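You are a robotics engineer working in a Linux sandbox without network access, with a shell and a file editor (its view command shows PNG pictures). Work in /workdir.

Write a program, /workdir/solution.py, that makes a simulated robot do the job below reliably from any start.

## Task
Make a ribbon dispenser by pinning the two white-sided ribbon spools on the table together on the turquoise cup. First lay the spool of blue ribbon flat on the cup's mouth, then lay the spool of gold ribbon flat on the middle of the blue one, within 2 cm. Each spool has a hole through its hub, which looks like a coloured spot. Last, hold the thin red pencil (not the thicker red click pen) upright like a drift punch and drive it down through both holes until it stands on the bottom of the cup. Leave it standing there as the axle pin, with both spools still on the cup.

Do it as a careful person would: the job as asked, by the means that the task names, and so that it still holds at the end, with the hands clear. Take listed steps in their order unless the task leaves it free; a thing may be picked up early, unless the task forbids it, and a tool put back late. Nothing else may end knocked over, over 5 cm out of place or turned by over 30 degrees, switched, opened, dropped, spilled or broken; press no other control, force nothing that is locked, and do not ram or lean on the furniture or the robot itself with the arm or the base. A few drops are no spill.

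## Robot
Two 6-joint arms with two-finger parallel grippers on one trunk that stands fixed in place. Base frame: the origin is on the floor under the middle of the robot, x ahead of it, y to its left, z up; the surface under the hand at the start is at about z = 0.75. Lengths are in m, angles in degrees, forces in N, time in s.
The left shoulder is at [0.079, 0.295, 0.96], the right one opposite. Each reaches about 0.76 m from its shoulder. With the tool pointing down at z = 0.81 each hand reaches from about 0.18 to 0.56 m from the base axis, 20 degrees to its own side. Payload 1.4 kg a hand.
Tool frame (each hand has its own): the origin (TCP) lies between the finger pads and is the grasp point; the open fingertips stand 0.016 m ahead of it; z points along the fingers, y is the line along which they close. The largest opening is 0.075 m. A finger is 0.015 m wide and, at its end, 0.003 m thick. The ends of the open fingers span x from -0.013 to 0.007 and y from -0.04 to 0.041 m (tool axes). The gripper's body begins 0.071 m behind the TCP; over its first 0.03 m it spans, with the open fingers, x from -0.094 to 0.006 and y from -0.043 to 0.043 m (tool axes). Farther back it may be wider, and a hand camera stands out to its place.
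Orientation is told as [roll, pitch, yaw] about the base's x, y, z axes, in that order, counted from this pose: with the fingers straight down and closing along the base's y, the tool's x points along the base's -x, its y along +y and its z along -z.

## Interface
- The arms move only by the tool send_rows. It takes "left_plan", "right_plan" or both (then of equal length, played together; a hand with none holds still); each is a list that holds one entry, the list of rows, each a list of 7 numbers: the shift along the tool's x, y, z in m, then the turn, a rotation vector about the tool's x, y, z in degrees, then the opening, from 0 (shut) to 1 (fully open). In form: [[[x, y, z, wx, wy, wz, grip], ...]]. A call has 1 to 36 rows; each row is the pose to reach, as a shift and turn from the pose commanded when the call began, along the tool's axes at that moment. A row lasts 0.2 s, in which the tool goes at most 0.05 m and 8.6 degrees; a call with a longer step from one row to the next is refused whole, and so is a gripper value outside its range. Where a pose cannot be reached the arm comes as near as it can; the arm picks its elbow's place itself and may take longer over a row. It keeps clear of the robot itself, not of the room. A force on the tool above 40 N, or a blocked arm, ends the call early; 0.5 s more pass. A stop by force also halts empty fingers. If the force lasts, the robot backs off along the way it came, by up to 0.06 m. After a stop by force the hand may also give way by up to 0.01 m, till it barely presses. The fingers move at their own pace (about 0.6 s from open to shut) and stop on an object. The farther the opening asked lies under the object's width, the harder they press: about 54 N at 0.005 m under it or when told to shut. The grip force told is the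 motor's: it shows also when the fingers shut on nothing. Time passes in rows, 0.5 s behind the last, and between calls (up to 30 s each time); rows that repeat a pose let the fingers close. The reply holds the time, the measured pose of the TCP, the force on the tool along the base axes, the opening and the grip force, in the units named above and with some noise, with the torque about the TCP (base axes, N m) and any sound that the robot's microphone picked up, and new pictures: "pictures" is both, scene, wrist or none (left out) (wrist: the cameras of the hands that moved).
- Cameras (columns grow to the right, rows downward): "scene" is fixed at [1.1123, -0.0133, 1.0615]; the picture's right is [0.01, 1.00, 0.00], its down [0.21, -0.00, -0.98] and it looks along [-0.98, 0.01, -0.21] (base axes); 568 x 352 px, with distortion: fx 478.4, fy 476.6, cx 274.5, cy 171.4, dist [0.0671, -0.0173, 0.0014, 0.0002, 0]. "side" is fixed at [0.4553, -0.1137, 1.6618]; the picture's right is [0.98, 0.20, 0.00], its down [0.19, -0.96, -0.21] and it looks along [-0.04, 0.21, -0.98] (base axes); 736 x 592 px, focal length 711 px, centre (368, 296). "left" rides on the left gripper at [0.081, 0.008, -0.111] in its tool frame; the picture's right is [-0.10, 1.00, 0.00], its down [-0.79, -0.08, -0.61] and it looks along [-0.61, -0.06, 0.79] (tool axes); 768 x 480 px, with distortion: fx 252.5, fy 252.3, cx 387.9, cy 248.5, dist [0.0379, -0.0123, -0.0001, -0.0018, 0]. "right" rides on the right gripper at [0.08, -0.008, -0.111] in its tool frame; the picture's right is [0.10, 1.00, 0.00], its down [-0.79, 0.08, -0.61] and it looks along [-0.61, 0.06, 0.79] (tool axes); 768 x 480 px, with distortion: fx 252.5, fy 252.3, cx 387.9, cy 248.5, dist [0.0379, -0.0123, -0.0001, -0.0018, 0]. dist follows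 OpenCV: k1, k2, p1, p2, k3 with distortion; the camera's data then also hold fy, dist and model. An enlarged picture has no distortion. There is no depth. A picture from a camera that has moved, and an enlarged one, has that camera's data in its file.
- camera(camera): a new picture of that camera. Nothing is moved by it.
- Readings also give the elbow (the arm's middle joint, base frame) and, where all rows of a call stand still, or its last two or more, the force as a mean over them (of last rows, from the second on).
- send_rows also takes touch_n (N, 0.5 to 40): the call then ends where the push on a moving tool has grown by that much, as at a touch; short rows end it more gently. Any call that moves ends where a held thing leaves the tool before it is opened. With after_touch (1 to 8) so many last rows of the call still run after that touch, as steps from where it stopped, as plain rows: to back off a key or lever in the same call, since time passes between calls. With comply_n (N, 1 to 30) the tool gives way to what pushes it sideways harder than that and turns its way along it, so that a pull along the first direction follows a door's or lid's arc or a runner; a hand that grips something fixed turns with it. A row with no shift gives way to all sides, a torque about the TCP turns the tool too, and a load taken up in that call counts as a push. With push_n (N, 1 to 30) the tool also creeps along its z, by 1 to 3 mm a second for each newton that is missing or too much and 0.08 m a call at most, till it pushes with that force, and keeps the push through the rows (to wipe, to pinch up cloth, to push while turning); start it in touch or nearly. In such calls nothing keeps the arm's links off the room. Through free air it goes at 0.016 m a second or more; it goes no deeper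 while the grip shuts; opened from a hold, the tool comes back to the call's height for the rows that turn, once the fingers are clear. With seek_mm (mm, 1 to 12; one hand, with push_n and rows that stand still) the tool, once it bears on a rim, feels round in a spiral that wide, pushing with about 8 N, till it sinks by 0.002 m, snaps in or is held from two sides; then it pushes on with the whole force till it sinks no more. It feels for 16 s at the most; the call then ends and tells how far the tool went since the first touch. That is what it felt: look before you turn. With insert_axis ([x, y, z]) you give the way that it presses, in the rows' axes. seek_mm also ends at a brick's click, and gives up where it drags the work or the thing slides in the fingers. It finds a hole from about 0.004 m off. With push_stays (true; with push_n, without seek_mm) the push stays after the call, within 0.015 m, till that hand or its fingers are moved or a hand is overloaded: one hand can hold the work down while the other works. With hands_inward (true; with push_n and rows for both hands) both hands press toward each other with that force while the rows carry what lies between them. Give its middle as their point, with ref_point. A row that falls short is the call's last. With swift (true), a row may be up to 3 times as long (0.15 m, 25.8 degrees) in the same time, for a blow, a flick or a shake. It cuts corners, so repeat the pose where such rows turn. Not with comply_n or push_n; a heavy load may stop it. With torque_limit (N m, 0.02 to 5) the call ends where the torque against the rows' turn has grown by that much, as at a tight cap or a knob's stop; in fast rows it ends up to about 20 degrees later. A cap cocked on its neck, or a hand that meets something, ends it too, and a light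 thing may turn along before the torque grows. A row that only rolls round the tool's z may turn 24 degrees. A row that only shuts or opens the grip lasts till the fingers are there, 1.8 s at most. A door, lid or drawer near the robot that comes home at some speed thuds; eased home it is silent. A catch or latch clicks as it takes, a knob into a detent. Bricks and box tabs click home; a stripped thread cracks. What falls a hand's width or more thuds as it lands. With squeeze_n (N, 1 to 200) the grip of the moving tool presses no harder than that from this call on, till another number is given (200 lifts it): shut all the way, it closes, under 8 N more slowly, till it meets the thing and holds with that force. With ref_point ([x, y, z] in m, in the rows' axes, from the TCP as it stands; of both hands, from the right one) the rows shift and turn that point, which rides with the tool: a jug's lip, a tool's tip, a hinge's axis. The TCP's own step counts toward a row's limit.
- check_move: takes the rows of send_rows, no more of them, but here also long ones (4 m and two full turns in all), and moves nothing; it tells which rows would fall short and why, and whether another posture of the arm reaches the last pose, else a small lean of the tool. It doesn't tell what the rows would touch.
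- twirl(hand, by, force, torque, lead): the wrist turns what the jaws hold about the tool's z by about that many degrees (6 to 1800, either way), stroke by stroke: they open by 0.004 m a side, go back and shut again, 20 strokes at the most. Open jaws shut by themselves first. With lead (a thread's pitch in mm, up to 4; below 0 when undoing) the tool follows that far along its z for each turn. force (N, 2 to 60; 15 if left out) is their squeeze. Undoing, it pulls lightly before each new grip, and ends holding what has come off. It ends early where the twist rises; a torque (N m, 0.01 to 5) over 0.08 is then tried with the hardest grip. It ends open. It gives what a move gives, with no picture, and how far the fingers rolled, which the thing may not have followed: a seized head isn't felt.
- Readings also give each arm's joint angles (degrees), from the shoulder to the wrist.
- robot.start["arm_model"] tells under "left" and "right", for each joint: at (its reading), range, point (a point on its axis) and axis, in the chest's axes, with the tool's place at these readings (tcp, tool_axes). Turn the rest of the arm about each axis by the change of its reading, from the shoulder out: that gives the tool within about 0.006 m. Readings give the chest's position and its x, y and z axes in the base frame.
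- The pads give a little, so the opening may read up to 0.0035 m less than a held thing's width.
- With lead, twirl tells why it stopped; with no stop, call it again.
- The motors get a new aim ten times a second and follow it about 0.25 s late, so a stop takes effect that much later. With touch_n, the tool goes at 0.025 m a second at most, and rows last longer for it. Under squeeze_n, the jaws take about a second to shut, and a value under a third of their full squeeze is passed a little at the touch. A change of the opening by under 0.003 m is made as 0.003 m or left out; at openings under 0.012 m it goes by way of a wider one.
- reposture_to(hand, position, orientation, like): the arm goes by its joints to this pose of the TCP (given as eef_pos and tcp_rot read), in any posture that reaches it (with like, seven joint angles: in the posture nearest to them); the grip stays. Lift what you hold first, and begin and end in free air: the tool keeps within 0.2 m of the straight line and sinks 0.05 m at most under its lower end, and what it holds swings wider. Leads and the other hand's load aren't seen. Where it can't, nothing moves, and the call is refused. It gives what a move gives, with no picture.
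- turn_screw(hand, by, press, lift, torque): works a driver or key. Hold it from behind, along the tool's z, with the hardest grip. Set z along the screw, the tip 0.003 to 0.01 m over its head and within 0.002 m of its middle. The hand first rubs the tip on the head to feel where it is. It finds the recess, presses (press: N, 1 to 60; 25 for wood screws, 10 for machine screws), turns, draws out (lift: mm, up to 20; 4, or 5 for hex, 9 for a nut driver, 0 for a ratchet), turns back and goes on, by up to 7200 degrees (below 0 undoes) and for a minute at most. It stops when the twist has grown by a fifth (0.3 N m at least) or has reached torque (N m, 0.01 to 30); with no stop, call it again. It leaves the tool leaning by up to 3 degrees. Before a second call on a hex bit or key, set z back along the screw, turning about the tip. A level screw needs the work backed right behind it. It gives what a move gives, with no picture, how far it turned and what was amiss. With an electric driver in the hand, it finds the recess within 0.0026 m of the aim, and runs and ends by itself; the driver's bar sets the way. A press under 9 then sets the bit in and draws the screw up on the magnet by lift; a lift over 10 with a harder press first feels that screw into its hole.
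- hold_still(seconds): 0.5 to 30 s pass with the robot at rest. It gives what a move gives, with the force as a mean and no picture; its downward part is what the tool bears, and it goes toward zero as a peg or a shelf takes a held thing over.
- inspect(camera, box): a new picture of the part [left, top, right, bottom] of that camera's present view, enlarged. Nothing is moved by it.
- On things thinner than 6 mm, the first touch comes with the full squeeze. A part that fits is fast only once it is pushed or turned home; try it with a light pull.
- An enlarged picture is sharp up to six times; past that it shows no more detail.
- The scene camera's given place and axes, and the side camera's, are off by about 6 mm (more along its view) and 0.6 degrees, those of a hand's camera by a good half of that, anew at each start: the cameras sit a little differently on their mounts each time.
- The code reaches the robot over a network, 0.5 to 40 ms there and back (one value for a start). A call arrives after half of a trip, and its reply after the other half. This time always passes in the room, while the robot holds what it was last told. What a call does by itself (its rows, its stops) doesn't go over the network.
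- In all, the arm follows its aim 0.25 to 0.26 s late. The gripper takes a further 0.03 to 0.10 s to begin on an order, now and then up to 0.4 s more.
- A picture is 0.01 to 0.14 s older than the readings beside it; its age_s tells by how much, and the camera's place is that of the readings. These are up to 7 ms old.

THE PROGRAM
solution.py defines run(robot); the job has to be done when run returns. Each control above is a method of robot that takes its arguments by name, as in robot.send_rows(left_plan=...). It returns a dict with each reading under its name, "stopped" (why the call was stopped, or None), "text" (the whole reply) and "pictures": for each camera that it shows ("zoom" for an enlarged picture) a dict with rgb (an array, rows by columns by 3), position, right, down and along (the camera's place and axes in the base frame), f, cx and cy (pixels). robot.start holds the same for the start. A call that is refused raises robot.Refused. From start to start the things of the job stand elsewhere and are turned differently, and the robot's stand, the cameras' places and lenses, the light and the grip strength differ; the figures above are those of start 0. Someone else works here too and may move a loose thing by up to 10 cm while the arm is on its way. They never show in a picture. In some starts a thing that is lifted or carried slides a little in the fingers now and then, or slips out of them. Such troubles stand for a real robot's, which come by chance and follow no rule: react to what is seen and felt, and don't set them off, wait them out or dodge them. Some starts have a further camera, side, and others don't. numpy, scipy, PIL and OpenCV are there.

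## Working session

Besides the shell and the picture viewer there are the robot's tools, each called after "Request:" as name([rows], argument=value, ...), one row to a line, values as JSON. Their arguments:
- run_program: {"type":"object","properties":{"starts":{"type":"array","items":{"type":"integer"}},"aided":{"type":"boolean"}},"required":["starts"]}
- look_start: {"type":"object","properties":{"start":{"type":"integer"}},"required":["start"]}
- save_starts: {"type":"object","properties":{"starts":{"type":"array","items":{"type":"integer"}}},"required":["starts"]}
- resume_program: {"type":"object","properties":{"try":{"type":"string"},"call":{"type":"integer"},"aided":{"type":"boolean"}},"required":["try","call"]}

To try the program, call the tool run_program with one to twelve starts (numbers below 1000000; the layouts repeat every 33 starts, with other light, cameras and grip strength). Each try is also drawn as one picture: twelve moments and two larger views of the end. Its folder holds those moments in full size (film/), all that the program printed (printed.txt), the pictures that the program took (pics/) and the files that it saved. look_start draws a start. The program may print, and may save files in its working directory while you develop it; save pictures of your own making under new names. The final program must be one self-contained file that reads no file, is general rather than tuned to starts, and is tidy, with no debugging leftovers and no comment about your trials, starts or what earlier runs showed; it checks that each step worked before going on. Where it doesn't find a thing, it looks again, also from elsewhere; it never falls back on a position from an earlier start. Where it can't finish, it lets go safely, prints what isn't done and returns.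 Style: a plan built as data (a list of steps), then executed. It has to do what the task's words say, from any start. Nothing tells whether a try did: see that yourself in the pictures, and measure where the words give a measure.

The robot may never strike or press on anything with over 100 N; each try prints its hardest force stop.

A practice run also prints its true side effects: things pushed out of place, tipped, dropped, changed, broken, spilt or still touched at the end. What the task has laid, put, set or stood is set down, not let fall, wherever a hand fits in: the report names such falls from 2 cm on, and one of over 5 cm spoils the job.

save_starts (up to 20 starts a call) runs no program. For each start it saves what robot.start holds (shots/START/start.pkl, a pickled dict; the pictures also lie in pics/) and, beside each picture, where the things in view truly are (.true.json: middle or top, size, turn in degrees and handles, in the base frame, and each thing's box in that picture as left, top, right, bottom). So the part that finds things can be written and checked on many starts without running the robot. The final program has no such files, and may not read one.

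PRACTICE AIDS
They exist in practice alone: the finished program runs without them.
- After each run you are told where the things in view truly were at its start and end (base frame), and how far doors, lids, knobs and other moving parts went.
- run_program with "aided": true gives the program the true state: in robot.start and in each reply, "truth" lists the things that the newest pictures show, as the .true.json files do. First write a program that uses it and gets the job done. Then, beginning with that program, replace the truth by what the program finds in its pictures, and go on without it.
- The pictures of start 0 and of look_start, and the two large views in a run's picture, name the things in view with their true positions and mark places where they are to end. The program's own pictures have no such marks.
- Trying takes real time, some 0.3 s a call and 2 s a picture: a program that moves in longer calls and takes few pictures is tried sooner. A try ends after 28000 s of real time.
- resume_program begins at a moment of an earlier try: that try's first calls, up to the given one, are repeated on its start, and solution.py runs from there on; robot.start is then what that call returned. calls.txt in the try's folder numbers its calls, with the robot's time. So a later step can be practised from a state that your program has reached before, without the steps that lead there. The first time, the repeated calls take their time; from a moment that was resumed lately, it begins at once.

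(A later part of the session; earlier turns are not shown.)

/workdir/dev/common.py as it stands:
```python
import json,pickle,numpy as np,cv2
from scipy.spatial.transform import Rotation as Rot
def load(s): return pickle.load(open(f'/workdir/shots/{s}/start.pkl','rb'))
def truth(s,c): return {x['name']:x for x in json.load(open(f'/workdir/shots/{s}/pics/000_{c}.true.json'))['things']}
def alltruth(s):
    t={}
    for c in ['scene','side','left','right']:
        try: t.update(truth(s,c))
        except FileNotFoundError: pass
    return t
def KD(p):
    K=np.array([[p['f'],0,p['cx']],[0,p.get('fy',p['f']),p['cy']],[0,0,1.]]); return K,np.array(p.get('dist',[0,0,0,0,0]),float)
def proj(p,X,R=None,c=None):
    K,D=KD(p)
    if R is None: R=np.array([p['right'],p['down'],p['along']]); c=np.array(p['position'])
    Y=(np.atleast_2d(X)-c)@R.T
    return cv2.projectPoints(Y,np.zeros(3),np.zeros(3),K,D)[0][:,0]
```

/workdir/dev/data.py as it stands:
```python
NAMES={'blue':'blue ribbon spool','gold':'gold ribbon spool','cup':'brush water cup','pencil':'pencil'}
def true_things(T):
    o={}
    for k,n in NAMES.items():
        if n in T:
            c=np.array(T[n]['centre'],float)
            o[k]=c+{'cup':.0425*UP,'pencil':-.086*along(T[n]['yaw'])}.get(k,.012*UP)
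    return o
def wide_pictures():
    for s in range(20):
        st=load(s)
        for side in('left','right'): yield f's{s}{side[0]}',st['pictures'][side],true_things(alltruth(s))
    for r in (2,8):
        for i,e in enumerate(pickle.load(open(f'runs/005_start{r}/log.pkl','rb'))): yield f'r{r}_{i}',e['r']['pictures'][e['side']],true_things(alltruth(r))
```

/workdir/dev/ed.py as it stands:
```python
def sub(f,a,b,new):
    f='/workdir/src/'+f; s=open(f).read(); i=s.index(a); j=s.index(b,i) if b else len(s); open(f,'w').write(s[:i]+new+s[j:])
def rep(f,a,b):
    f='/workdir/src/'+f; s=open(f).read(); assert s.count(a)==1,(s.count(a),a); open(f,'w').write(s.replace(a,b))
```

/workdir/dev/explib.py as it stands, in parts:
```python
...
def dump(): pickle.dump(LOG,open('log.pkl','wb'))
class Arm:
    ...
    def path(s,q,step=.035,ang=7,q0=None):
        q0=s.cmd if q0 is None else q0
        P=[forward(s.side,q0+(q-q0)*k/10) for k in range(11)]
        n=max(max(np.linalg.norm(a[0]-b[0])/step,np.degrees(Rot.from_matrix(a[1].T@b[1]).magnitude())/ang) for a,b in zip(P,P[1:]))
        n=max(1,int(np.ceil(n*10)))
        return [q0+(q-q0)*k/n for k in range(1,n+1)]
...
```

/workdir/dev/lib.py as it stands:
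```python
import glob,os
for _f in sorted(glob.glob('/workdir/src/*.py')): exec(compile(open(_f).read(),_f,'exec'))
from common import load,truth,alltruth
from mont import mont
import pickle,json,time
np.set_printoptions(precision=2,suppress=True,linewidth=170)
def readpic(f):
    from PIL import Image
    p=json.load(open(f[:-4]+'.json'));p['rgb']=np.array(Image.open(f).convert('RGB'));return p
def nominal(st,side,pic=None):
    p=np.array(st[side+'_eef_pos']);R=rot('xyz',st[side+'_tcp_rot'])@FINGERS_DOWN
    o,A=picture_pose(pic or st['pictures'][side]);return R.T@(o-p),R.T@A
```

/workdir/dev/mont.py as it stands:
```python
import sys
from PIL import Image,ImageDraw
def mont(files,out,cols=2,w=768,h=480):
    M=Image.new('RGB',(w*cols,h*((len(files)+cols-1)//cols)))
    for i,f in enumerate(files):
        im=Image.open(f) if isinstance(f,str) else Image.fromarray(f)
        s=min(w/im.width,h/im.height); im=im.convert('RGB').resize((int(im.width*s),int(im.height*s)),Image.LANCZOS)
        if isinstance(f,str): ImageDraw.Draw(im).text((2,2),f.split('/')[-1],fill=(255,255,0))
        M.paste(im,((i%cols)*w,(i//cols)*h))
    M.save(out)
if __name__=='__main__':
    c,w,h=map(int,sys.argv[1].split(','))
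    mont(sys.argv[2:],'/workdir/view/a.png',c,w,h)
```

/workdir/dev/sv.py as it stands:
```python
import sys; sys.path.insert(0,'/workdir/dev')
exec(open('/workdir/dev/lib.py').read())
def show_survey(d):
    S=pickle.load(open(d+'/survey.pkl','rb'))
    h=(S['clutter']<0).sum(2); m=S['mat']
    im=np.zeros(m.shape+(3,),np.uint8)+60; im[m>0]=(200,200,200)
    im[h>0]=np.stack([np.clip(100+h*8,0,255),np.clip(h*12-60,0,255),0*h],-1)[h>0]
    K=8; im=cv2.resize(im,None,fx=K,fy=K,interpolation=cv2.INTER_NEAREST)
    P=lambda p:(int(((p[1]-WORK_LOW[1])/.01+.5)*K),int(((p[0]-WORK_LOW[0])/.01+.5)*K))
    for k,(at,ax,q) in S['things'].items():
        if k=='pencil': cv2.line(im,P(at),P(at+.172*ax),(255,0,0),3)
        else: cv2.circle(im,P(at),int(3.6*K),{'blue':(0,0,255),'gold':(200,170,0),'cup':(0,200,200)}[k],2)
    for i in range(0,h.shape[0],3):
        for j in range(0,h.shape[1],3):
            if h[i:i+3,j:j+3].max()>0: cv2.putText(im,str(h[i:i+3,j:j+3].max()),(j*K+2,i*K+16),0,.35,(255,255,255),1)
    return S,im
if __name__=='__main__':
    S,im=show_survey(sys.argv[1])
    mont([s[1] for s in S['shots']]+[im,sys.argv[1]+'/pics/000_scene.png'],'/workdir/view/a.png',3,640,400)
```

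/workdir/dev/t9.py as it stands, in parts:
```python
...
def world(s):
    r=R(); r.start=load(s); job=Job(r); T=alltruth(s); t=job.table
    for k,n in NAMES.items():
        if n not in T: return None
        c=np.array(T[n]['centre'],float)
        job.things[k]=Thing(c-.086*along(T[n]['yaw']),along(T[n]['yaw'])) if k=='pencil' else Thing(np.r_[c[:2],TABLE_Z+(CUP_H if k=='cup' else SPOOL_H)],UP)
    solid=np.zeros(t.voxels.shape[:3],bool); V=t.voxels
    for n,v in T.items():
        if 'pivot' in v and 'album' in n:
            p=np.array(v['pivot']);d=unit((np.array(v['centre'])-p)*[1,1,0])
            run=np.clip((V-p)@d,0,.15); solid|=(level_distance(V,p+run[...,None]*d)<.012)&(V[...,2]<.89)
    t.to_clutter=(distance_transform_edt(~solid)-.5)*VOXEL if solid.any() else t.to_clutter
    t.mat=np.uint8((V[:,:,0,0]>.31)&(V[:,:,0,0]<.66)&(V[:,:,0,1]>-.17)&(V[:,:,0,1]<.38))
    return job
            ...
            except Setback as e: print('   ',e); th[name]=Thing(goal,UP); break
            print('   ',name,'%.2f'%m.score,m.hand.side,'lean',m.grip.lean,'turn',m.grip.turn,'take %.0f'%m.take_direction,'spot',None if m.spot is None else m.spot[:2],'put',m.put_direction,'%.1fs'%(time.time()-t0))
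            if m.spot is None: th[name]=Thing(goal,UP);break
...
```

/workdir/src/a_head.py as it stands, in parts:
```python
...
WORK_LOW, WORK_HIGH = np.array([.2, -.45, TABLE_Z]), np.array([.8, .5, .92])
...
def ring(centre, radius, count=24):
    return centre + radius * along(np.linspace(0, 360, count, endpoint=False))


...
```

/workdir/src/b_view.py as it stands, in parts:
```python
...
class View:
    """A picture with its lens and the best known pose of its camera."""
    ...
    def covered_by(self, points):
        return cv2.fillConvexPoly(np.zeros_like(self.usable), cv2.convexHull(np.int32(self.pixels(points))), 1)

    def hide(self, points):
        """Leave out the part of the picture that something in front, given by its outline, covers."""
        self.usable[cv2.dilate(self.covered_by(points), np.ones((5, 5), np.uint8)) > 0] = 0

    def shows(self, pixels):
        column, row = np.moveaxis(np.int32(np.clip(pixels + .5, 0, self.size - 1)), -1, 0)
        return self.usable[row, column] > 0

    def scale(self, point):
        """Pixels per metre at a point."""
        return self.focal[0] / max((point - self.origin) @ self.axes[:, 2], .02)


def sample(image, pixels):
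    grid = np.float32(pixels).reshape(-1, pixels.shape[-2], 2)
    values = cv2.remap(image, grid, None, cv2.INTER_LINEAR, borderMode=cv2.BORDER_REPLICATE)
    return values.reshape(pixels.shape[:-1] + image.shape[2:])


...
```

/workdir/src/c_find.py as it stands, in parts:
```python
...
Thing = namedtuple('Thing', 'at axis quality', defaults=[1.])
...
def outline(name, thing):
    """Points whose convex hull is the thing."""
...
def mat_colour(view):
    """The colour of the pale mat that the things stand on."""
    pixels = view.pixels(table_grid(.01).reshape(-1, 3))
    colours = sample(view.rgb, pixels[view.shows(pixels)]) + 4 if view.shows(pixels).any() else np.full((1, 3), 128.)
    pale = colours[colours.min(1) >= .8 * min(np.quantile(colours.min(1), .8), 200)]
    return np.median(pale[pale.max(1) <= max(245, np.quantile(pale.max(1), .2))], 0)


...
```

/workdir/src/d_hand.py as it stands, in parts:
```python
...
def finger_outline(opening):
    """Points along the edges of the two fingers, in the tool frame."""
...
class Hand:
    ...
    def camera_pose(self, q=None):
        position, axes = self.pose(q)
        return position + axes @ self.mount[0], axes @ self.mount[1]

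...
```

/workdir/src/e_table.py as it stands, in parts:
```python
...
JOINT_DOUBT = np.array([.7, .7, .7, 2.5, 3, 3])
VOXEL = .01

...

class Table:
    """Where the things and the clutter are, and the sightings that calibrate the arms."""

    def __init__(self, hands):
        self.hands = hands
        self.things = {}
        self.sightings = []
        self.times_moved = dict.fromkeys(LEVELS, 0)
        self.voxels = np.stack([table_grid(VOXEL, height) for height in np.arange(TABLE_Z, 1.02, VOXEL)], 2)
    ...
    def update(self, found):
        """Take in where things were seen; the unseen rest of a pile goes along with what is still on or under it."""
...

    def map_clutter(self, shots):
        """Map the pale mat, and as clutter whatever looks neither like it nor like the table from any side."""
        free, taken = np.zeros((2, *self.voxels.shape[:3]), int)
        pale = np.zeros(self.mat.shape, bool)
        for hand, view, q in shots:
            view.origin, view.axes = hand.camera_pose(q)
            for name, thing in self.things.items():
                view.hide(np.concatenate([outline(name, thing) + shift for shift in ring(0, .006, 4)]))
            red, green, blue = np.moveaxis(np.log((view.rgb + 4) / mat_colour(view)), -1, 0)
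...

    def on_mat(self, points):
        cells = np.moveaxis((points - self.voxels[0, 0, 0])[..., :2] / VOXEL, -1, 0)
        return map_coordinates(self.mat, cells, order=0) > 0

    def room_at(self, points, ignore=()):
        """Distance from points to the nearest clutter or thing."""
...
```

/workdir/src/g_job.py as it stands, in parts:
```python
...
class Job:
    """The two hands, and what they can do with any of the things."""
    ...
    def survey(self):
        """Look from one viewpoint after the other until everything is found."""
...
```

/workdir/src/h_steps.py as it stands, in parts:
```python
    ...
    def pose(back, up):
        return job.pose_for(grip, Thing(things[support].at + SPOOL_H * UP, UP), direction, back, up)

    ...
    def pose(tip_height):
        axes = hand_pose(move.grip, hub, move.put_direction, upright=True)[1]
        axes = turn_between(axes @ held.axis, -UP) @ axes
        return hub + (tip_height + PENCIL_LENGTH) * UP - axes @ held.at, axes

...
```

View /workdir/view/a.png

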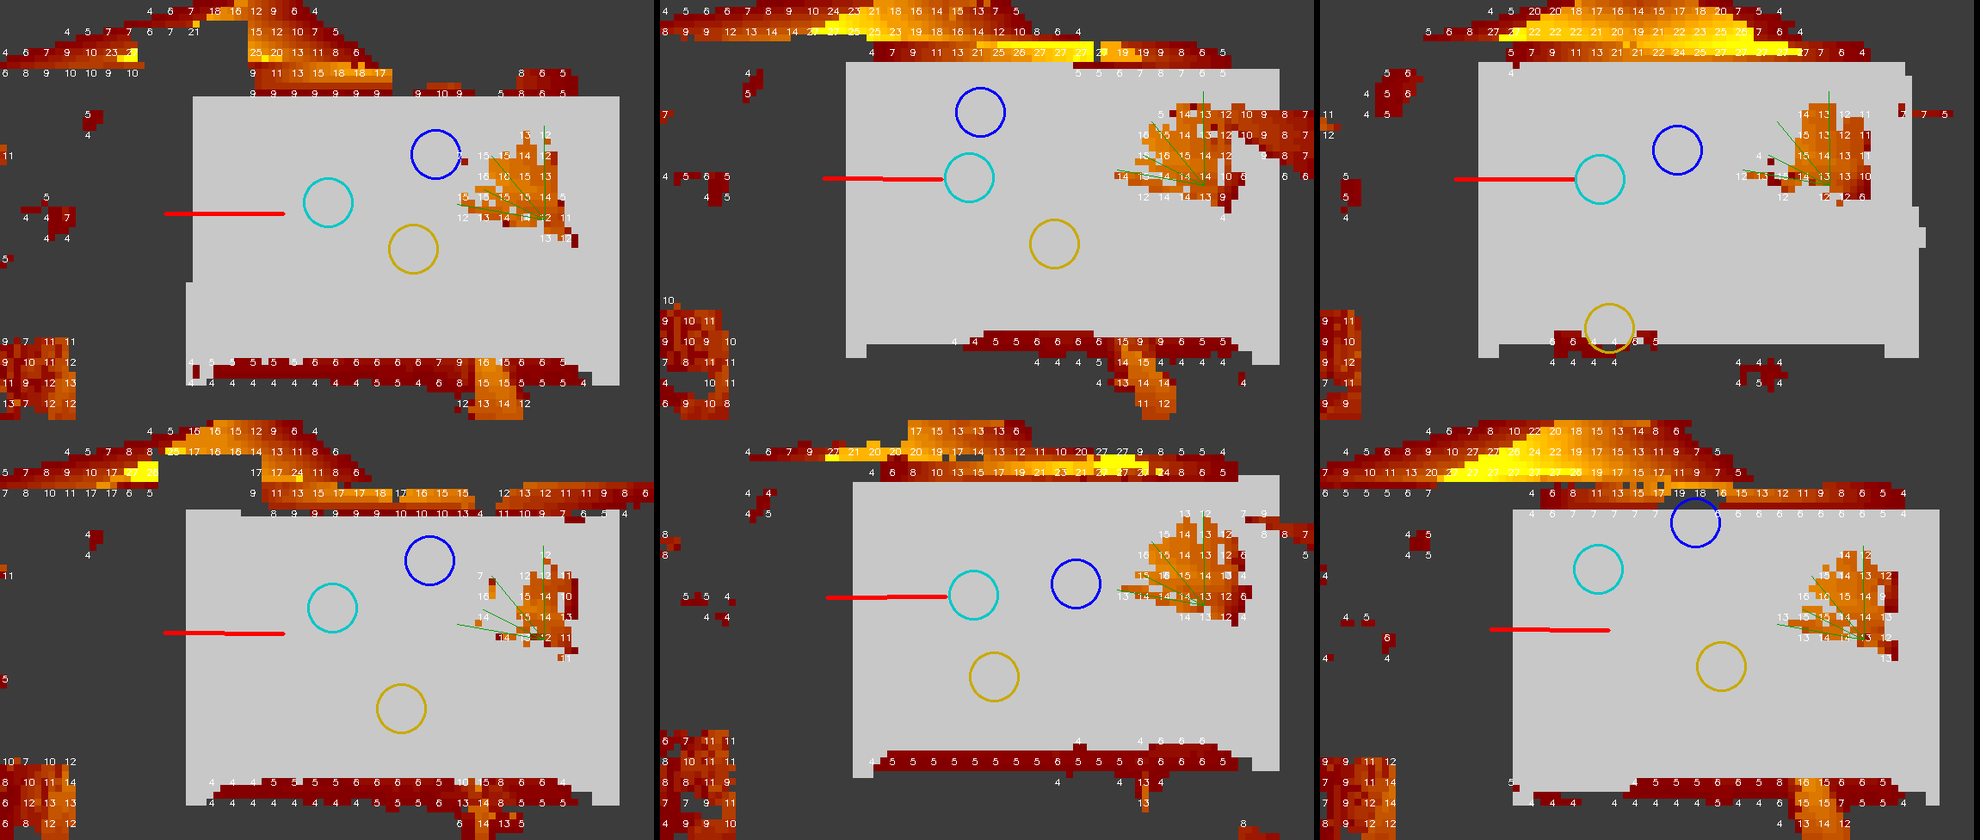

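```bash
cd /workdir; python3 dev/sv.py runs/014_start4; python3 -c "
exec(open('/workdir/dev/lib.py').read().replace('from common','import sys;sys.path.insert(0,\"dev\")\nfrom common'))
T=alltruth(4)
for n,v in T.items(): print(n,{k:v[k] for k in v if k not in('name','box')})
"
```

```text
blue ribbon spool {'centre': [0.395, 0.171, 0.768], 'size': [0.072, 0.072, 0.024], 'yaw': 102.0, 'tilt': 0, 'foot_top_z': [0.756, 0.78]}
brush water cup {'centre': [0.467, 0.028, 0.799], 'size': [0.072, 0.07, 0.085], 'yaw': -76.0, 'tilt': 0, 'foot_top_z': [0.756, 0.841]}
gold ribbon spool {'centre': [0.61, 0.128, 0.768], 'size': [0.072, 0.072, 0.024], 'yaw': 56.0, 'tilt': 0, 'foot_top_z': [0.756, 0.78]}
pencil {'centre': [0.501, -0.12, 0.76], 'size': [0.172, 0.008, 0.008], 'yaw': -90.0, 'tilt': 9, 'foot_top_z': [0.755, 0.764]}
water cup {'top': [0.467, 0.028, 0.76], 'size': [0.038, 0.038], 'yaw': -76.0}
purple tasselled tag {'centre': [0.46, 0.305, 0.832], 'size': [0.047, 0.044, 0.124], 'yaw': -90.0, 'tilt': 1, 'foot_top_z': [0.769, 0.895]}
lilac vellum scrap {'centre': [0.386, 0.293, 0.756], 'corners': [[0.405, 0.267, 0.756], [0.394, 0.307, 0.756], [0.365, 0.313, 0.756], [0.405, 0.267, 0.756]], 'top_z': 0.756, 'own_corners': [[0.365, 0.313, 0.756], [0.379, 0.284, 0.756], [0.405, 0.267, 0.756], [0.394, 0.307, 0.756]], 'lies_open': 1.0}
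pocket album page {'centre': [0.461, 0.3, 0.807], 'handles': [[0.429, 0.265, 0.826]], 'moves': 'turns', 'axis': [0.0, 0.0, 1.0], 'pivot': [0.514, 0.336, 0.816], 'now': 0.0, 'shut_open': [0.0, 120.0]}
teal album cover {'centre': [0.43, 0.342, 0.818], 'handles': [[0.388, 0.335, 0.856]], 'moves': 'turns', 'axis': [0.0, 0.0, -1.0], 'pivot': [0.514, 0.336, 0.816], 'now': -0.0, 'shut_open': [0.0, 150.0]}
winter mini album {'centre': [0.466, 0.333, 0.821], 'size': [0.071, 0.158, 0.13], 'yaw': -90.0, 'tilt': 0, 'foot_top_z': [0.756, 0.886]}
blue album back cover {'centre': [0.507, 0.268, 0.814], 'handles': [[0.493, 0.219, 0.826]], 'moves': 'turns', 'axis': [0.0, 0.0, 1.0], 'pivot': [0.514, 0.336, 0.816], 'now': 0.0, 'shut_open': [0.0, 120.0]}
pale blue album page {'centre': [0.494, 0.297, 0.813], 'handles': [[0.474, 0.254, 0.826]], 'moves': 'turns', 'axis': [0.0, 0.0, 1.0], 'pivot': [0.514, 0.336, 0.816], 'now': 0.0, 'shut_open': [0.0, 120.0]}
thick yarn strands {'centre': [0.511, 0.345, 0.848], 'moves': 'turns', 'axis': [0.0, 0.0, 1.0], 'pivot': [0.514, 0.336, 0.816], 'now': -0.0, 'shut_open': [0.0, 170.0]}
silver yarn wrap {'centre': [0.53, 0.339, 0.86], 'moves': 'turns', 'axis': [0.0, 0.0, 1.0], 'pivot': [0.514, 0.336, 0.816], 'now': 0.0, 'shut_open': [0.0, 170.0]}
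round album tag {'centre': [0.456, 0.379, 0.802], 'handles': [[0.466, 0.356, 0.862]], 'moves': 'turns', 'axis': [0.0, 0.0, -1.0], 'pivot': [0.514, 0.336, 0.816], 'now': 0.0, 'shut_open': [0.0, 150.0]}
long yarn tassel {'centre': [0.531, 0.333, 0.83], 'moves': 'turns', 'axis': [0.0, 0.0, -1.0], 'pivot': [0.514, 0.336, 0.816], 'now': -0.0, 'shut_open': [0.0, 190.0]}
```

View /workdir/view/a.png

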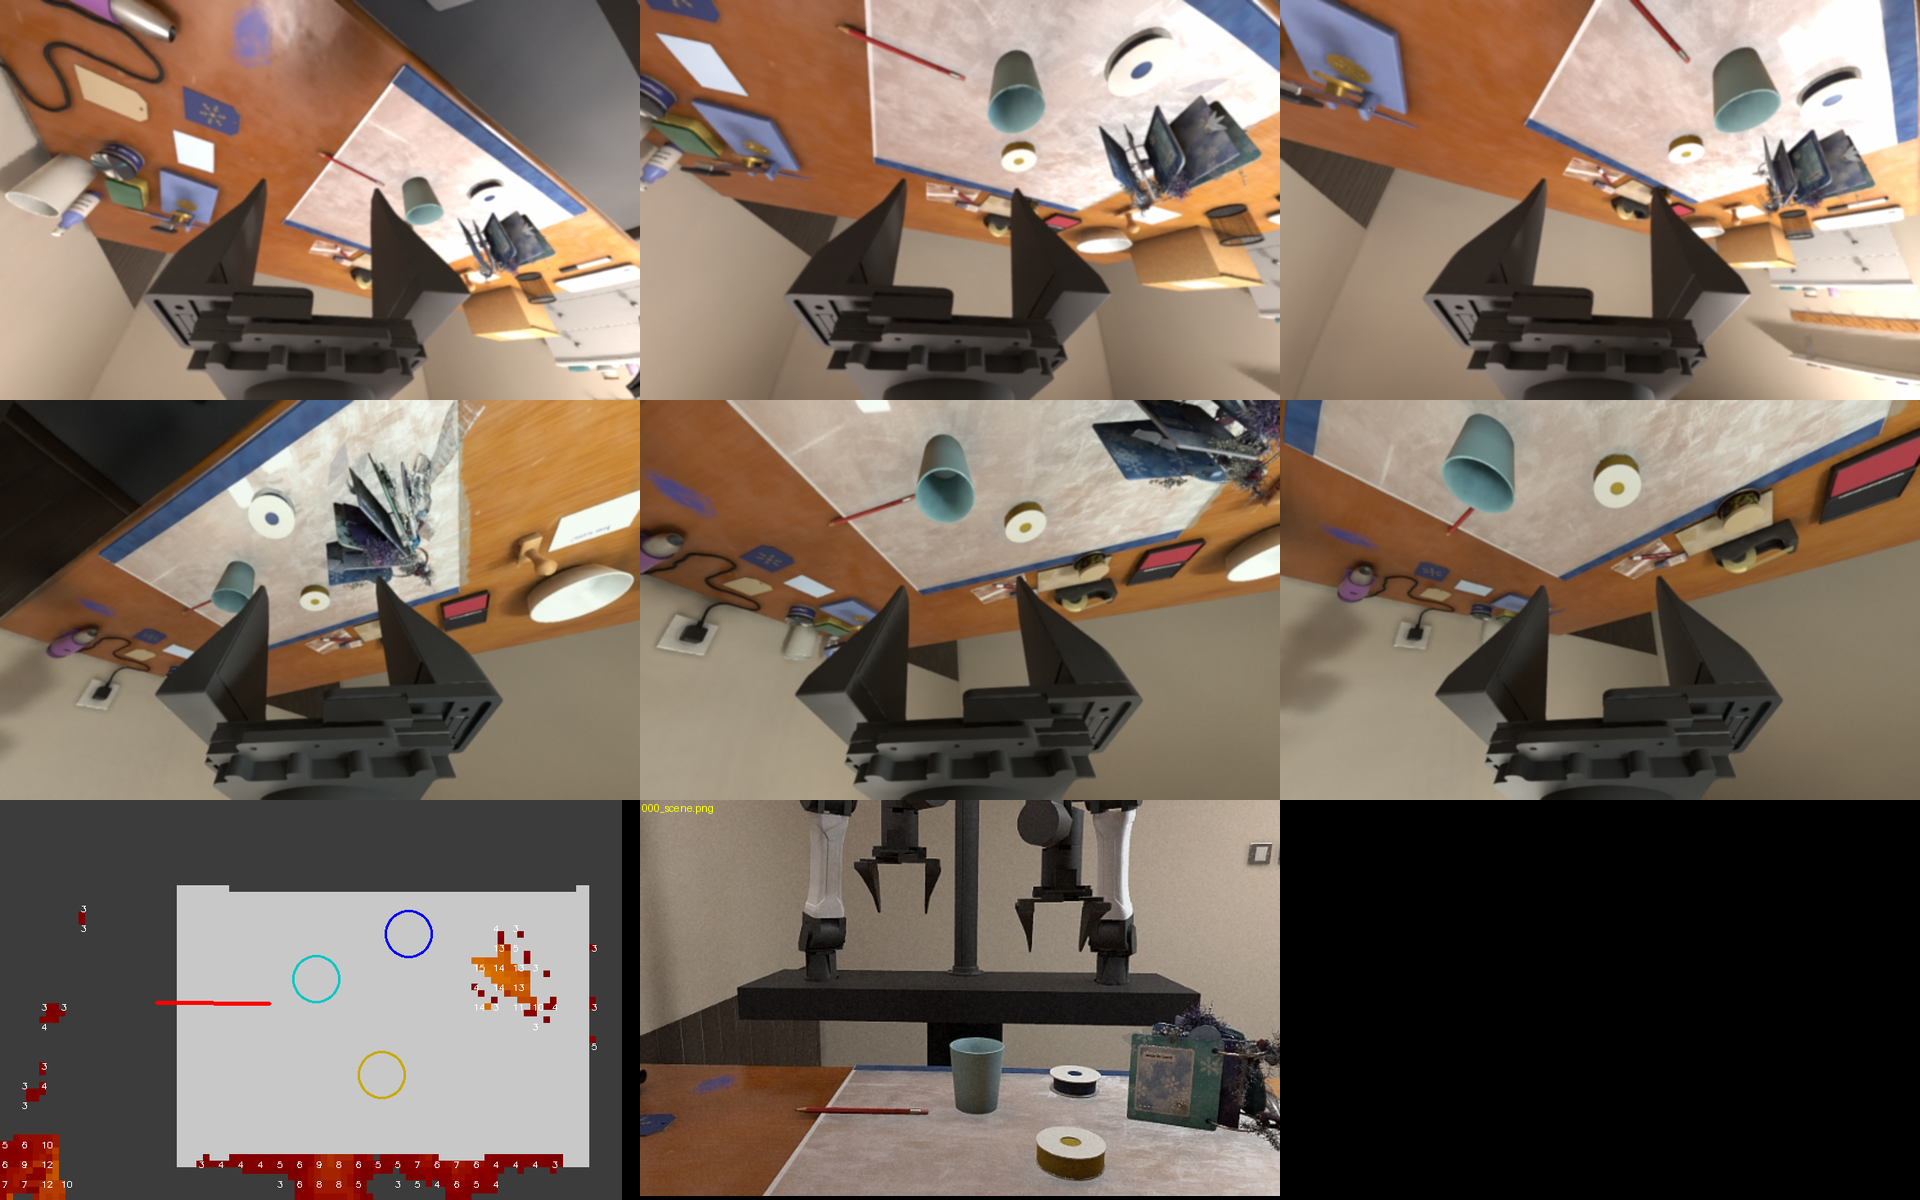

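```bash
cd /workdir; cat > /tmp/p1.py <<'E'
exec(open('/workdir/dev/ed.py').read())
sub('e_table.py','    def map_clutter(self','    def on_mat(','''    def map_clutter(self, views):
        """Map the pale mat, and as clutter whatever looks neither like it nor like the table from any side.

        Each view comes with how far off its camera may be.
        """
        free, taken, pale = np.zeros((3, *self.voxels.shape[:3]), int)
        for view, doubt in views:
            red, green, blue = np.moveaxis(np.log((view.rgb + 4) / mat_colour(view)), -1, 0)
            like_mat = (green > -.65) & (np.abs(red - blue) < .22)
            like_wood = (red > -1.1) & (red - blue > .3)
            for name, thing in self.things.items():
                view.hide(np.concatenate([outline(name, thing) + shift for shift in ring(0, doubt, 6)]))
            odd = np.uint8(~like_mat & ~like_wood) & view.usable
            _, labels, stats, _ = cv2.connectedComponentsWithStats(odd)
            odd &= stats[labels, cv2.CC_STAT_AREA] > 150
            pixels, margin = view.pixels(self.voxels), doubt * view.scale(self.voxels)
            to_odd, to_hidden = (sample(cv2.distanceTransform(mask, cv2.DIST_L2, 3), pixels)
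                                 for mask in (1 - odd, view.usable))
            free += np.minimum(to_odd, to_hidden) > margin
            taken += view.shows(pixels) & (to_odd <= margin)
            pale += view.shows(pixels) & (sample(np.float32(like_mat), pixels) > .5)
        patches = blobs(cv2.morphologyEx(np.uint8(pale[:, :, 0] > 0), cv2.MORPH_OPEN, np.ones((3, 3), np.uint8)))
        self.mat = filled(max(patches, key=np.sum)) if patches else self.mat
        solid = (taken >= 2) & (4 * free <= taken)
        solid[:self.mat.any(1).argmax() + 3] = False
        layers = np.arange(solid.shape[2])
        heights = (layers * (solid & (np.cumsum(~solid & (layers > 2), 2) < 3))).max(2)
        tall = heights * VOXEL > LOW_CLUTTER
        for blob in blobs(np.uint8(tall)):
            if blob.sum() > 8:
                outline_filled = filled(blob) > 0
                solid_part = outline_filled[..., None] & (layers <= np.quantile(heights[blob], .8))
                self.to_clutter = np.minimum(self.to_clutter, (distance_transform_edt(~solid_part) - .5) * VOXEL)

''')
rep('e_table.py','class Table:','''def blobs(mask):
    count, labels = cv2.connectedComponents(mask)
    return [labels == label for label in range(1, count)]


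def filled(blob):
    """A blob filled up to its convex outline."""
    return cv2.fillConvexPoly(np.zeros(blob.shape, np.uint8), cv2.convexHull(cv2.findNonZero(np.uint8(blob))), 1)


class Table:''')
rep('e_table.py','VOXEL = .01','VOXEL, LOW_CLUTTER = .01, .075')
rep('b_view.py','''        """Pixels per metre at a point."""
        return self.focal[0] / max((point - self.origin) @ self.axes[:, 2], .02)''','''        """Pixels per metre at a point."""
        return self.focal[0] / np.maximum((point - self.origin) @ self.axes[:, 2], .02)''')
E
python3 /tmp/p1.py
cat > dev/t17.py <<'E'
# clutter map of saved surveys against the true album; usage: t17.py 'glob' [plan]
__name__='x';exec(open('/workdir/dev/sv.py').read());exec(open('/workdir/dev/data.py').read())
class R: pass
def rebuilt(d):
    s=int(d.split('start')[1]); S=pickle.load(open(d+'/survey.pkl','rb'))
    r=R(); r.start=load(s%33); job=Job(r); H={h.side:h for h in job.hands}
    for k,(o,m) in S['hands'].items(): H[k].offset,H[k].mount=o,m
    job.things.update({k:Thing(*v) for k,v in S['things'].items()})
    views=[]
    for side,rgb,q in S['shots']:
        v=View(dict(S['lens'][side],rgb=rgb),H[side].camera_pose(q)); v.rgb=np.float32(rgb); p,A=H[side].pose(q)
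        for part in [*finger_outline(.072),np.array([(x, y, -.066) for x in (-.4, .006) for y in (-.07, .07)])]: v.hide(p+part@A.T)
        views.append((v,.007))
    views.append((View(S.get('scene') or r.start['pictures']['scene']),.018))
    job.table.map_clutter(views)
    return s,S,job
if len(sys.argv)>1:
  ims=[]
  for d in sorted(glob.glob(sys.argv[1])):
    s,S,job=rebuilt(d); T=alltruth(s%33); K=8
    S['clutter']=job.table.to_clutter; S['mat']=job.table.mat; pickle.dump(S,open('/tmp/survey.pkl','wb')); _,im=show_survey('/tmp'); job.things.clear()
    P=lambda p:(int(((p[1]-WORK_LOW[1])/.01+.5)*K),int(((p[0]-WORK_LOW[0])/.01+.5)*K)); out=[]
    for n,v in T.items():
        if 'handles' in v and 'album' in n and 'tag' not in n:
            p=np.array(v['pivot']);h=np.array(v['handles'][0]); e=p+(h-p)*1.08; cv2.line(im,P(p),P(e),(0,160,0),1)
            out.append(job.table.room_at(np.r_[e[:2],.87][None])[0]*1e3)
    print(s,np.round(out).ravel())
    ims.append(im)
  mont(ims,'view/a.png',3 if len(ims)<7 else 4,500,320)
E
python3 dev/t17.py 'runs/014_start*'
```

```text
0 [ 7. -5. -5. -3.]
2 [-5. -5. -5.  7.]
3 [ 5. -5. -5.  7.]
4 [-5.  7.  5. -5.]
5 [-3. -5. -5.  7.]
6 [-5. -3.  6. -5.]
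```

View /workdir/view/a.png

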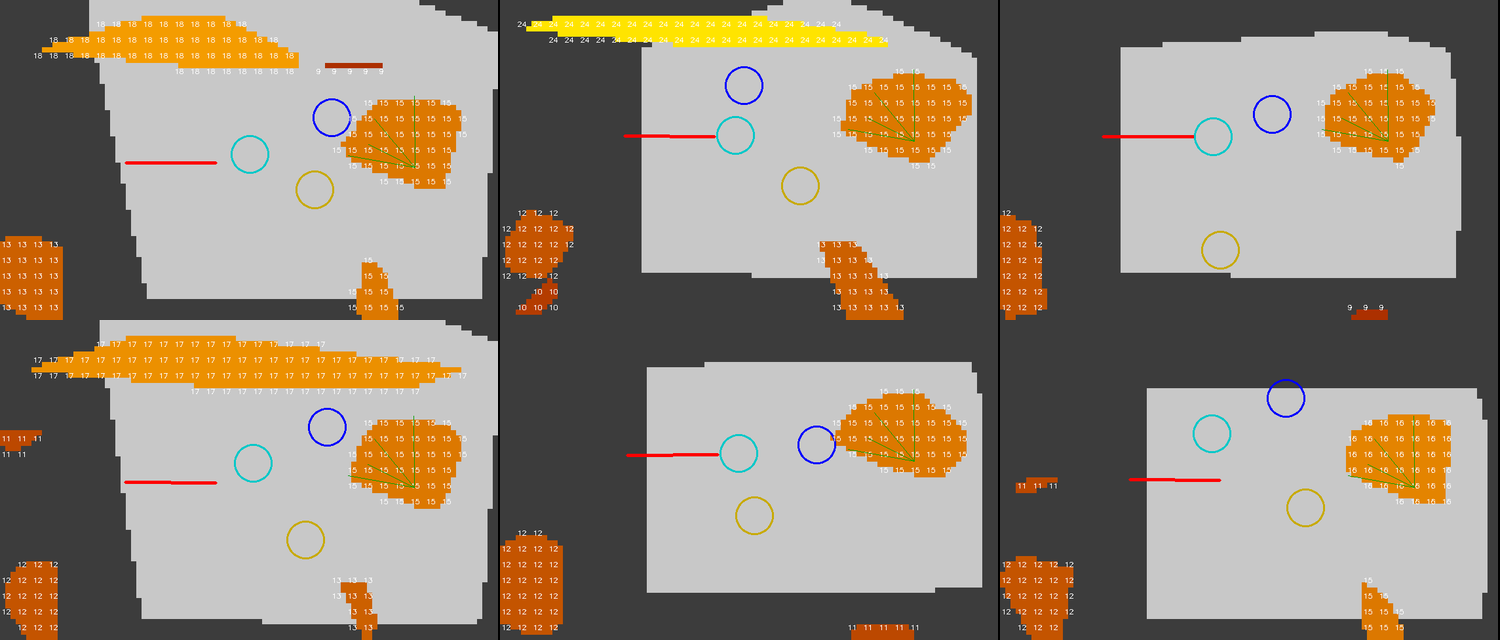

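```bash
cd /workdir; cat > /tmp/p1.py <<'E'
exec(open('/workdir/dev/ed.py').read())
sub('e_table.py','    def map_clutter(self','    def on_mat(','''    def map_clutter(self, views):
        """Map the pale mat, and as clutter whatever looks neither like it nor like the table from most sides.

        Each view comes with how far off its camera may be.
        """
        free, taken = np.zeros((2, *self.voxels.shape[:3]), int)
        pale = np.zeros(self.mat.shape)
        for view, doubt in views:
            red, green, blue = np.moveaxis(np.log((view.rgb + 4) / mat_colour(view)), -1, 0)
            like_mat = (green > -.65) & (np.abs(red - blue) < .22)
            like_wood = (red > -1.1) & (red - blue > .3)
            if 'cup' in self.things:
                view.hide(outline('cup', self.things['cup']) + ring(0, doubt, 6)[:, None])
            odd = np.uint8(~like_mat & ~like_wood) & view.usable
            _, labels, stats, _ = cv2.connectedComponentsWithStats(odd)
            odd &= stats[labels, cv2.CC_STAT_AREA] > 150
            pixels, margin = view.pixels(self.voxels), doubt * view.scale(self.voxels)
            to_odd, to_hidden = (sample(cv2.distanceTransform(mask, cv2.DIST_L2, 3), pixels)
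                                 for mask in (1 - odd, view.usable))
            free += np.minimum(to_odd, to_hidden) > margin
            taken += view.shows(pixels) & (to_odd <= margin)
            pale += view.shows(pixels[:, :, 0]) * (sample(np.float32(like_mat), pixels[:, :, 0]) - .5)
        patches = blobs(cv2.morphologyEx(np.uint8(pale > .7), cv2.MORPH_OPEN, np.ones((3, 3), np.uint8)))
        self.mat = filled(max(patches, key=np.sum)) if patches else self.mat
        solid = (taken >= 2) & (4 * free <= taken)
        solid[:self.mat.any(1).argmax() + 2] = False
        layers = np.arange(solid.shape[2])
        heights = (layers * (solid & (np.cumsum(~solid & (layers > 2), 2) < 3))).max(2)
        for blob in blobs(np.uint8(heights * VOXEL > LOW_CLUTTER)):
            if blob.sum() > 8:
                block = (filled(blob)[..., None] > 0) & (layers <= np.quantile(heights[blob], .8))
                self.to_clutter = np.minimum(self.to_clutter, (distance_transform_edt(~block) - .5) * VOXEL)

''')
rep('b_view.py','''        return cv2.fillConvexPoly(np.zeros_like(self.usable), cv2.convexHull(np.int32(self.pixels(points))), 1)''','''        hull = cv2.convexHull(np.int32(self.pixels(points)).reshape(-1, 2))
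        return cv2.fillConvexPoly(np.zeros_like(self.usable), hull, 1)''')
E
python3 /tmp/p1.py; python3 dev/t17.py 'runs/014_start*'
```

```text
0 [ 7. -5. -5.  5.]
2 [-5. -5. -5.  7.]
3 [ 5. -5. -5.  7.]
4 [-5.  7.  5. -5.]
5 [-3. -5. -5.  7.]
6 [-5. -3.  6. -5.]
```

View /workdir/view/a.png

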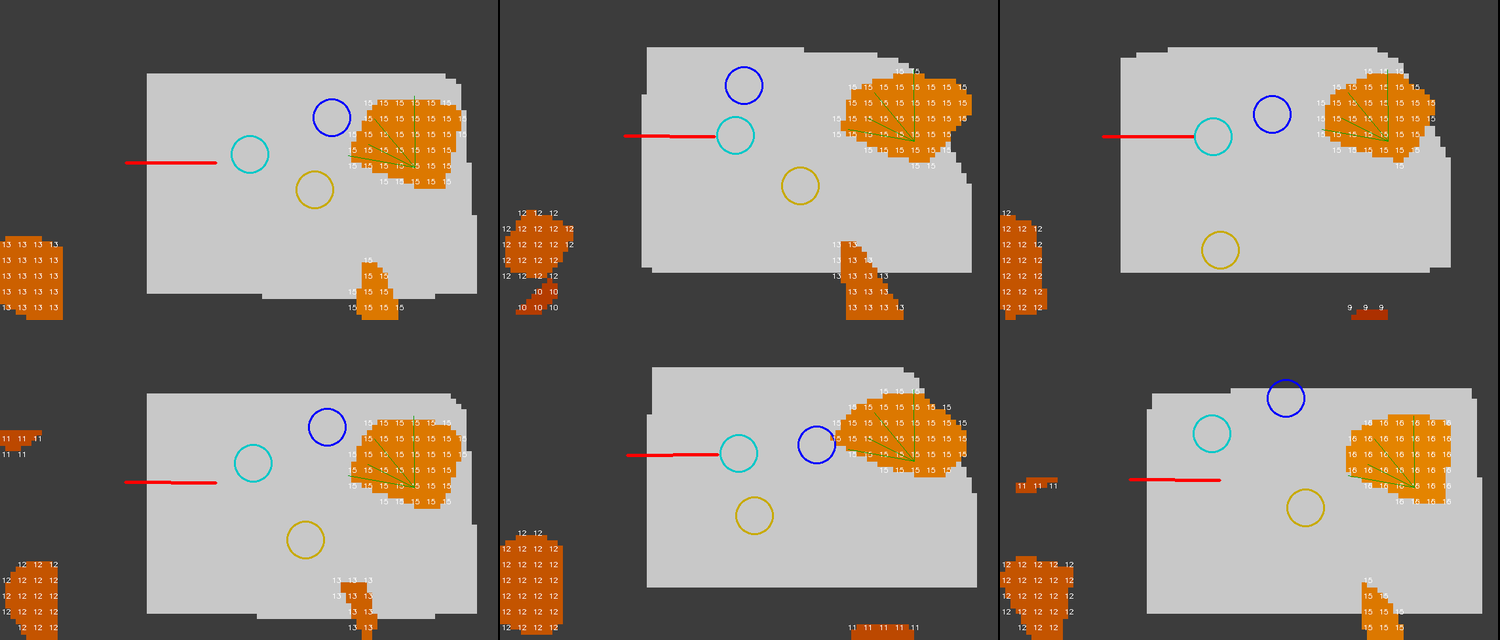

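```bash
cd /workdir; sed -i 's/solid = (taken >= 2) \& (4 \* free <= taken)/solid = (taken >= 3) \& (4 * free <= taken)/' src/e_table.py; python3 dev/t17.py 'runs/014_start*'
python3 - <<'E'
s=open('/workdir/dev/t9.py').read()
a=s.index("    for n,v in T.items():"); b=s.index("    t.to_clutter=")
s=s[:a]+"""    c=np.array(T['winter mini album']['centre']); piv=c+[.048,.003,0]
    hull=piv[:2]+np.array([[-.021,-.117],[-.085,-.085],[-.126,-.001],[-.10,.06],[.02,.05],[.035,0]])*1.06
    m=np.array([[cv2.pointPolygonTest(np.float32(hull),(float(p[0]),float(p[1])),True)>-.002 for p in row] for row in V[:,:,0]])
    solid=m[...,None]&(V[...,2]<.902); sh=c-[.466,.333,0]
"""+s[b:]
s=s.replace("(V[:,:,0,0]>.31)&(V[:,:,0,0]<.66)&(V[:,:,0,1]>-.17)&(V[:,:,0,1]<.38)","(V[:,:,0,0]-sh[0]>.335)&(V[:,:,0,0]-sh[0]<.745)&(V[:,:,0,1]-sh[1]>-.175)&(V[:,:,0,1]-sh[1]<.42)")
s=s.replace("            print('   ',name,'%.2f'%m.score","            if name!='pencil' or m.score<1: print('   ',name,'%.2f'%m.score")
open('/workdir/dev/t9.py','w').write(s)
E
cp view/a.png view/b.png; python3 dev/t9.py $(seq 0 19) | cut -c1-110
```

```text
0 [ 7. -5. -5.  5.]
2 [-5. -5. -5.  7.]
3 [ 5. -5. -5.  7.]
4 [-5.  7.  5. -5.]
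5 [-3. -5. -5.  7.]
6 [-5. -3.  6. -5.]
0 {'blue': [416, 178], 'gold': [555, 146], 'cup': [488, 23], 'pencil': [501, -34]}
    blue 1.71 right lean 38 turn 0 take 60 spot None put 40.0 0.2s
    gold 0.97 left lean 20 turn 0 take 30 spot None put -30.0 2.0s
1 {'blue': [317, 105], 'gold': [558, 143], 'cup': [520, -40], 'pencil': [451, -34]}
    blue 1.84 right lean 32 turn 0 take 40 spot None put 30.0 0.2s
    gold 1.81 left lean 32 turn 0 take 10 spot None put -40.0 0.1s
2 {'blue': [354, 16], 'gold': [543, 125], 'cup': [450, 0], 'pencil': [451, -34]}
    blue 1.84 right lean 32 turn 0 take 10 spot None put 40.0 0.2s
    gold 1.83 left lean 32 turn 0 take -10 spot None put -40.0 0.1s
3 {'blue': [411, 61], 'gold': [655, -27], 'cup': [450, -50], 'pencil': [451, -84]}
    blue 1.84 left lean 32 turn 0 take 0 spot None put -40.0 0.2s
    gold 1.47 right lean 44 turn 0 take 40 spot None put 10.0 0.1s
4 {'blue': [395, 171], 'gold': [610, 128], 'cup': [467, 28], 'pencil': [501, -34]}
    blue 1.83 right lean 32 turn 0 take 50 spot None put 40.0 0.1s
    gold 1.83 left lean 32 turn 0 take -10 spot None put -30.0 0.1s
5 {'blue': [430, 151], 'gold': [566, 31], 'cup': [450, 0], 'pencil': [451, -34]}
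    blue 1.38 right lean 44 turn 0 take 40 spot None put 60.0 0.1s
    gold 1.41 left lean 44 turn 0 take -80 spot None put -30.0 0.1s
6 {'blue': [345, 90], 'gold': [554, 124], 'cup': [413, -54], 'pencil': [501, -34]}
    blue 1.85 right lean 32 turn 0 take 40 spot None put 30.0 0.1s
    gold 1.83 left lean 32 turn 0 take 10 spot None put -50.0 0.1s
    pencil 0.91 right lean 30 turn 0 take 90 spot [0.5  0.12] put 30.0 0.4s
7 {'blue': [381, 24], 'gold': [591, 118], 'cup': [479, -22], 'pencil': [501, -84]}
    blue 1.84 right lean 32 turn 0 take 10 spot None put 30.0 0.1s
    gold 1.19 left lean 32 turn 0 take 20 spot None put -40.0 0.1s
8 {'blue': [369, 59], 'gold': [607, 28], 'cup': [415, -38], 'pencil': [501, -34]}
    blue 1.84 left lean 32 turn 0 take -80 spot None put -40.0 0.1s
    gold 1.74 left lean 32 turn 0 take -30 spot None put -40.0 0.1s
    pencil 0.89 right lean 15 turn 0 take 90 spot [0.47 0.12] put 30.0 0.4s
9 {'blue': [381, 140], 'gold': [569, 192], 'cup': [402, 38], 'pencil': [501, 16]}
    blue 1.84 left lean 32 turn 0 take -80 spot None put -40.0 0.2s
    gold 1.84 left lean 32 turn 0 take 20 spot None put -40.0 0.1s
    pencil 0.87 right lean 15 turn 0 take 90 spot [ 0.5  -0.06] put 20.0 0.7s
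10 {'blue': [340, 94], 'gold': [577, 164], 'cup': [537, 7], 'pencil': [451, 16]}
    blue 1.83 left lean 32 turn 0 take 20 spot None put -30.0 0.1s
    gold 1.82 left lean 32 turn 0 take -10 spot None put -30.0 0.1s
11 {'blue': [430, 32], 'gold': [660, 17], 'cup': [630, -110], 'pencil': [551, -84]}
    blue 1.69 right lean 38 turn 0 take 70 spot None put 20.0 0.1s
    gold 0.99 left lean 44 turn 0 take -30 spot [0.62 0.03] put -30.0 0.9s
    gold 1.54 right lean 44 turn 0 take 20 spot None put 20.0 0.0s
    pencil -0.31 right lean 45 turn 0 take 90 spot [ 0.5  -0.06] put 80.0 0.4s
12 {'blue': [421, 168], 'gold': [589, 161], 'cup': [560, -28], 'pencil': [451, 16]}
    blue 1.82 right lean 32 turn 0 take 50 spot None put 30.0 0.2s
    gold 1.68 left lean 38 turn 0 take -10 spot None put -30.0 0.1s
13 {'blue': [467, 118], 'gold': [616, 103], 'cup': [585, -99], 'pencil': [501, -34]}
    blue 1.83 right lean 32 turn 0 take 50 spot None put 20.0 0.2s
    gold 1.44 left lean 32 turn 0 take -20 spot [0.53 0.06] put -40.0 2.6s
    gold 1.82 right lean 32 turn 0 take 40 spot None put 20.0 0.1s
    pencil 0.56 right lean 45 turn 0 take 90 spot [ 0.47 -0.  ] put 80.0 1.1s
14 {'blue': [397, 153], 'gold': [620, 175], 'cup': [550, 0], 'pencil': [551, -34]}
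    blue 1.82 right lean 32 turn 0 take 50 spot None put 30.0 0.2s
    gold 1.14 left lean 38 turn 0 take 40 spot None put -30.0 0.1s
    pencil 0.61 right lean 30 turn 0 take 90 spot [ 0.44 -0.  ] put 90.0 0.7s
15 {'blue': [452, 149], 'gold': [625, 26], 'cup': [500, 0], 'pencil': [501, -34]}
    blue 1.71 right lean 38 turn 0 take 50 spot None put 30.0 0.2s
    gold 1.10 left lean 44 turn 0 take -60 spot None put -30.0 0.1s
16 {'blue': [479, 100], 'gold': [604, 47], 'cup': [509, -21], 'pencil': [451, -34]}
    blue 1.83 left lean 32 turn 0 take 0 spot None put -40.0 0.2s
    gold 1.55 left lean 44 turn 0 take -70 spot None put -40.0 0.1s
17 {'blue': [370, 110], 'gold': [545, 161], 'cup': [450, 0], 'pencil': [451, -34]}
    blue 1.84 right lean 32 turn 0 take 50 spot None put 40.0 0.2s
    gold 1.83 left lean 32 turn 0 take 30 spot None put -40.0 0.1s
18 {'blue': [407, 90], 'gold': [609, 112], 'cup': [461, -41], 'pencil': [551, -34]}
    blue 1.84 right lean 32 turn 0 take 40 spot None put 30.0 0.2s
    gold 1.83 left lean 32 turn 0 take 0 spot None put -40.0 0.1s
    pencil 0.52 right lean 30 turn 0 take 90 spot [0.44 0.15] put 70.0 0.6s
19 {'blue': [505, 47], 'gold': [649, 122], 'cup': [565, -78], 'pencil': [501, -84]}
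    blue 1.83 right lean 32 turn 0 take 40 spot None put 20.0 0.2s
    gold 1.54 left lean 44 turn 0 take 10 spot None put -40.0 0.1s
    pencil 0.92 right lean 15 turn 0 take 90 spot [ 0.44 -0.06] put 90.0 1.1s
```

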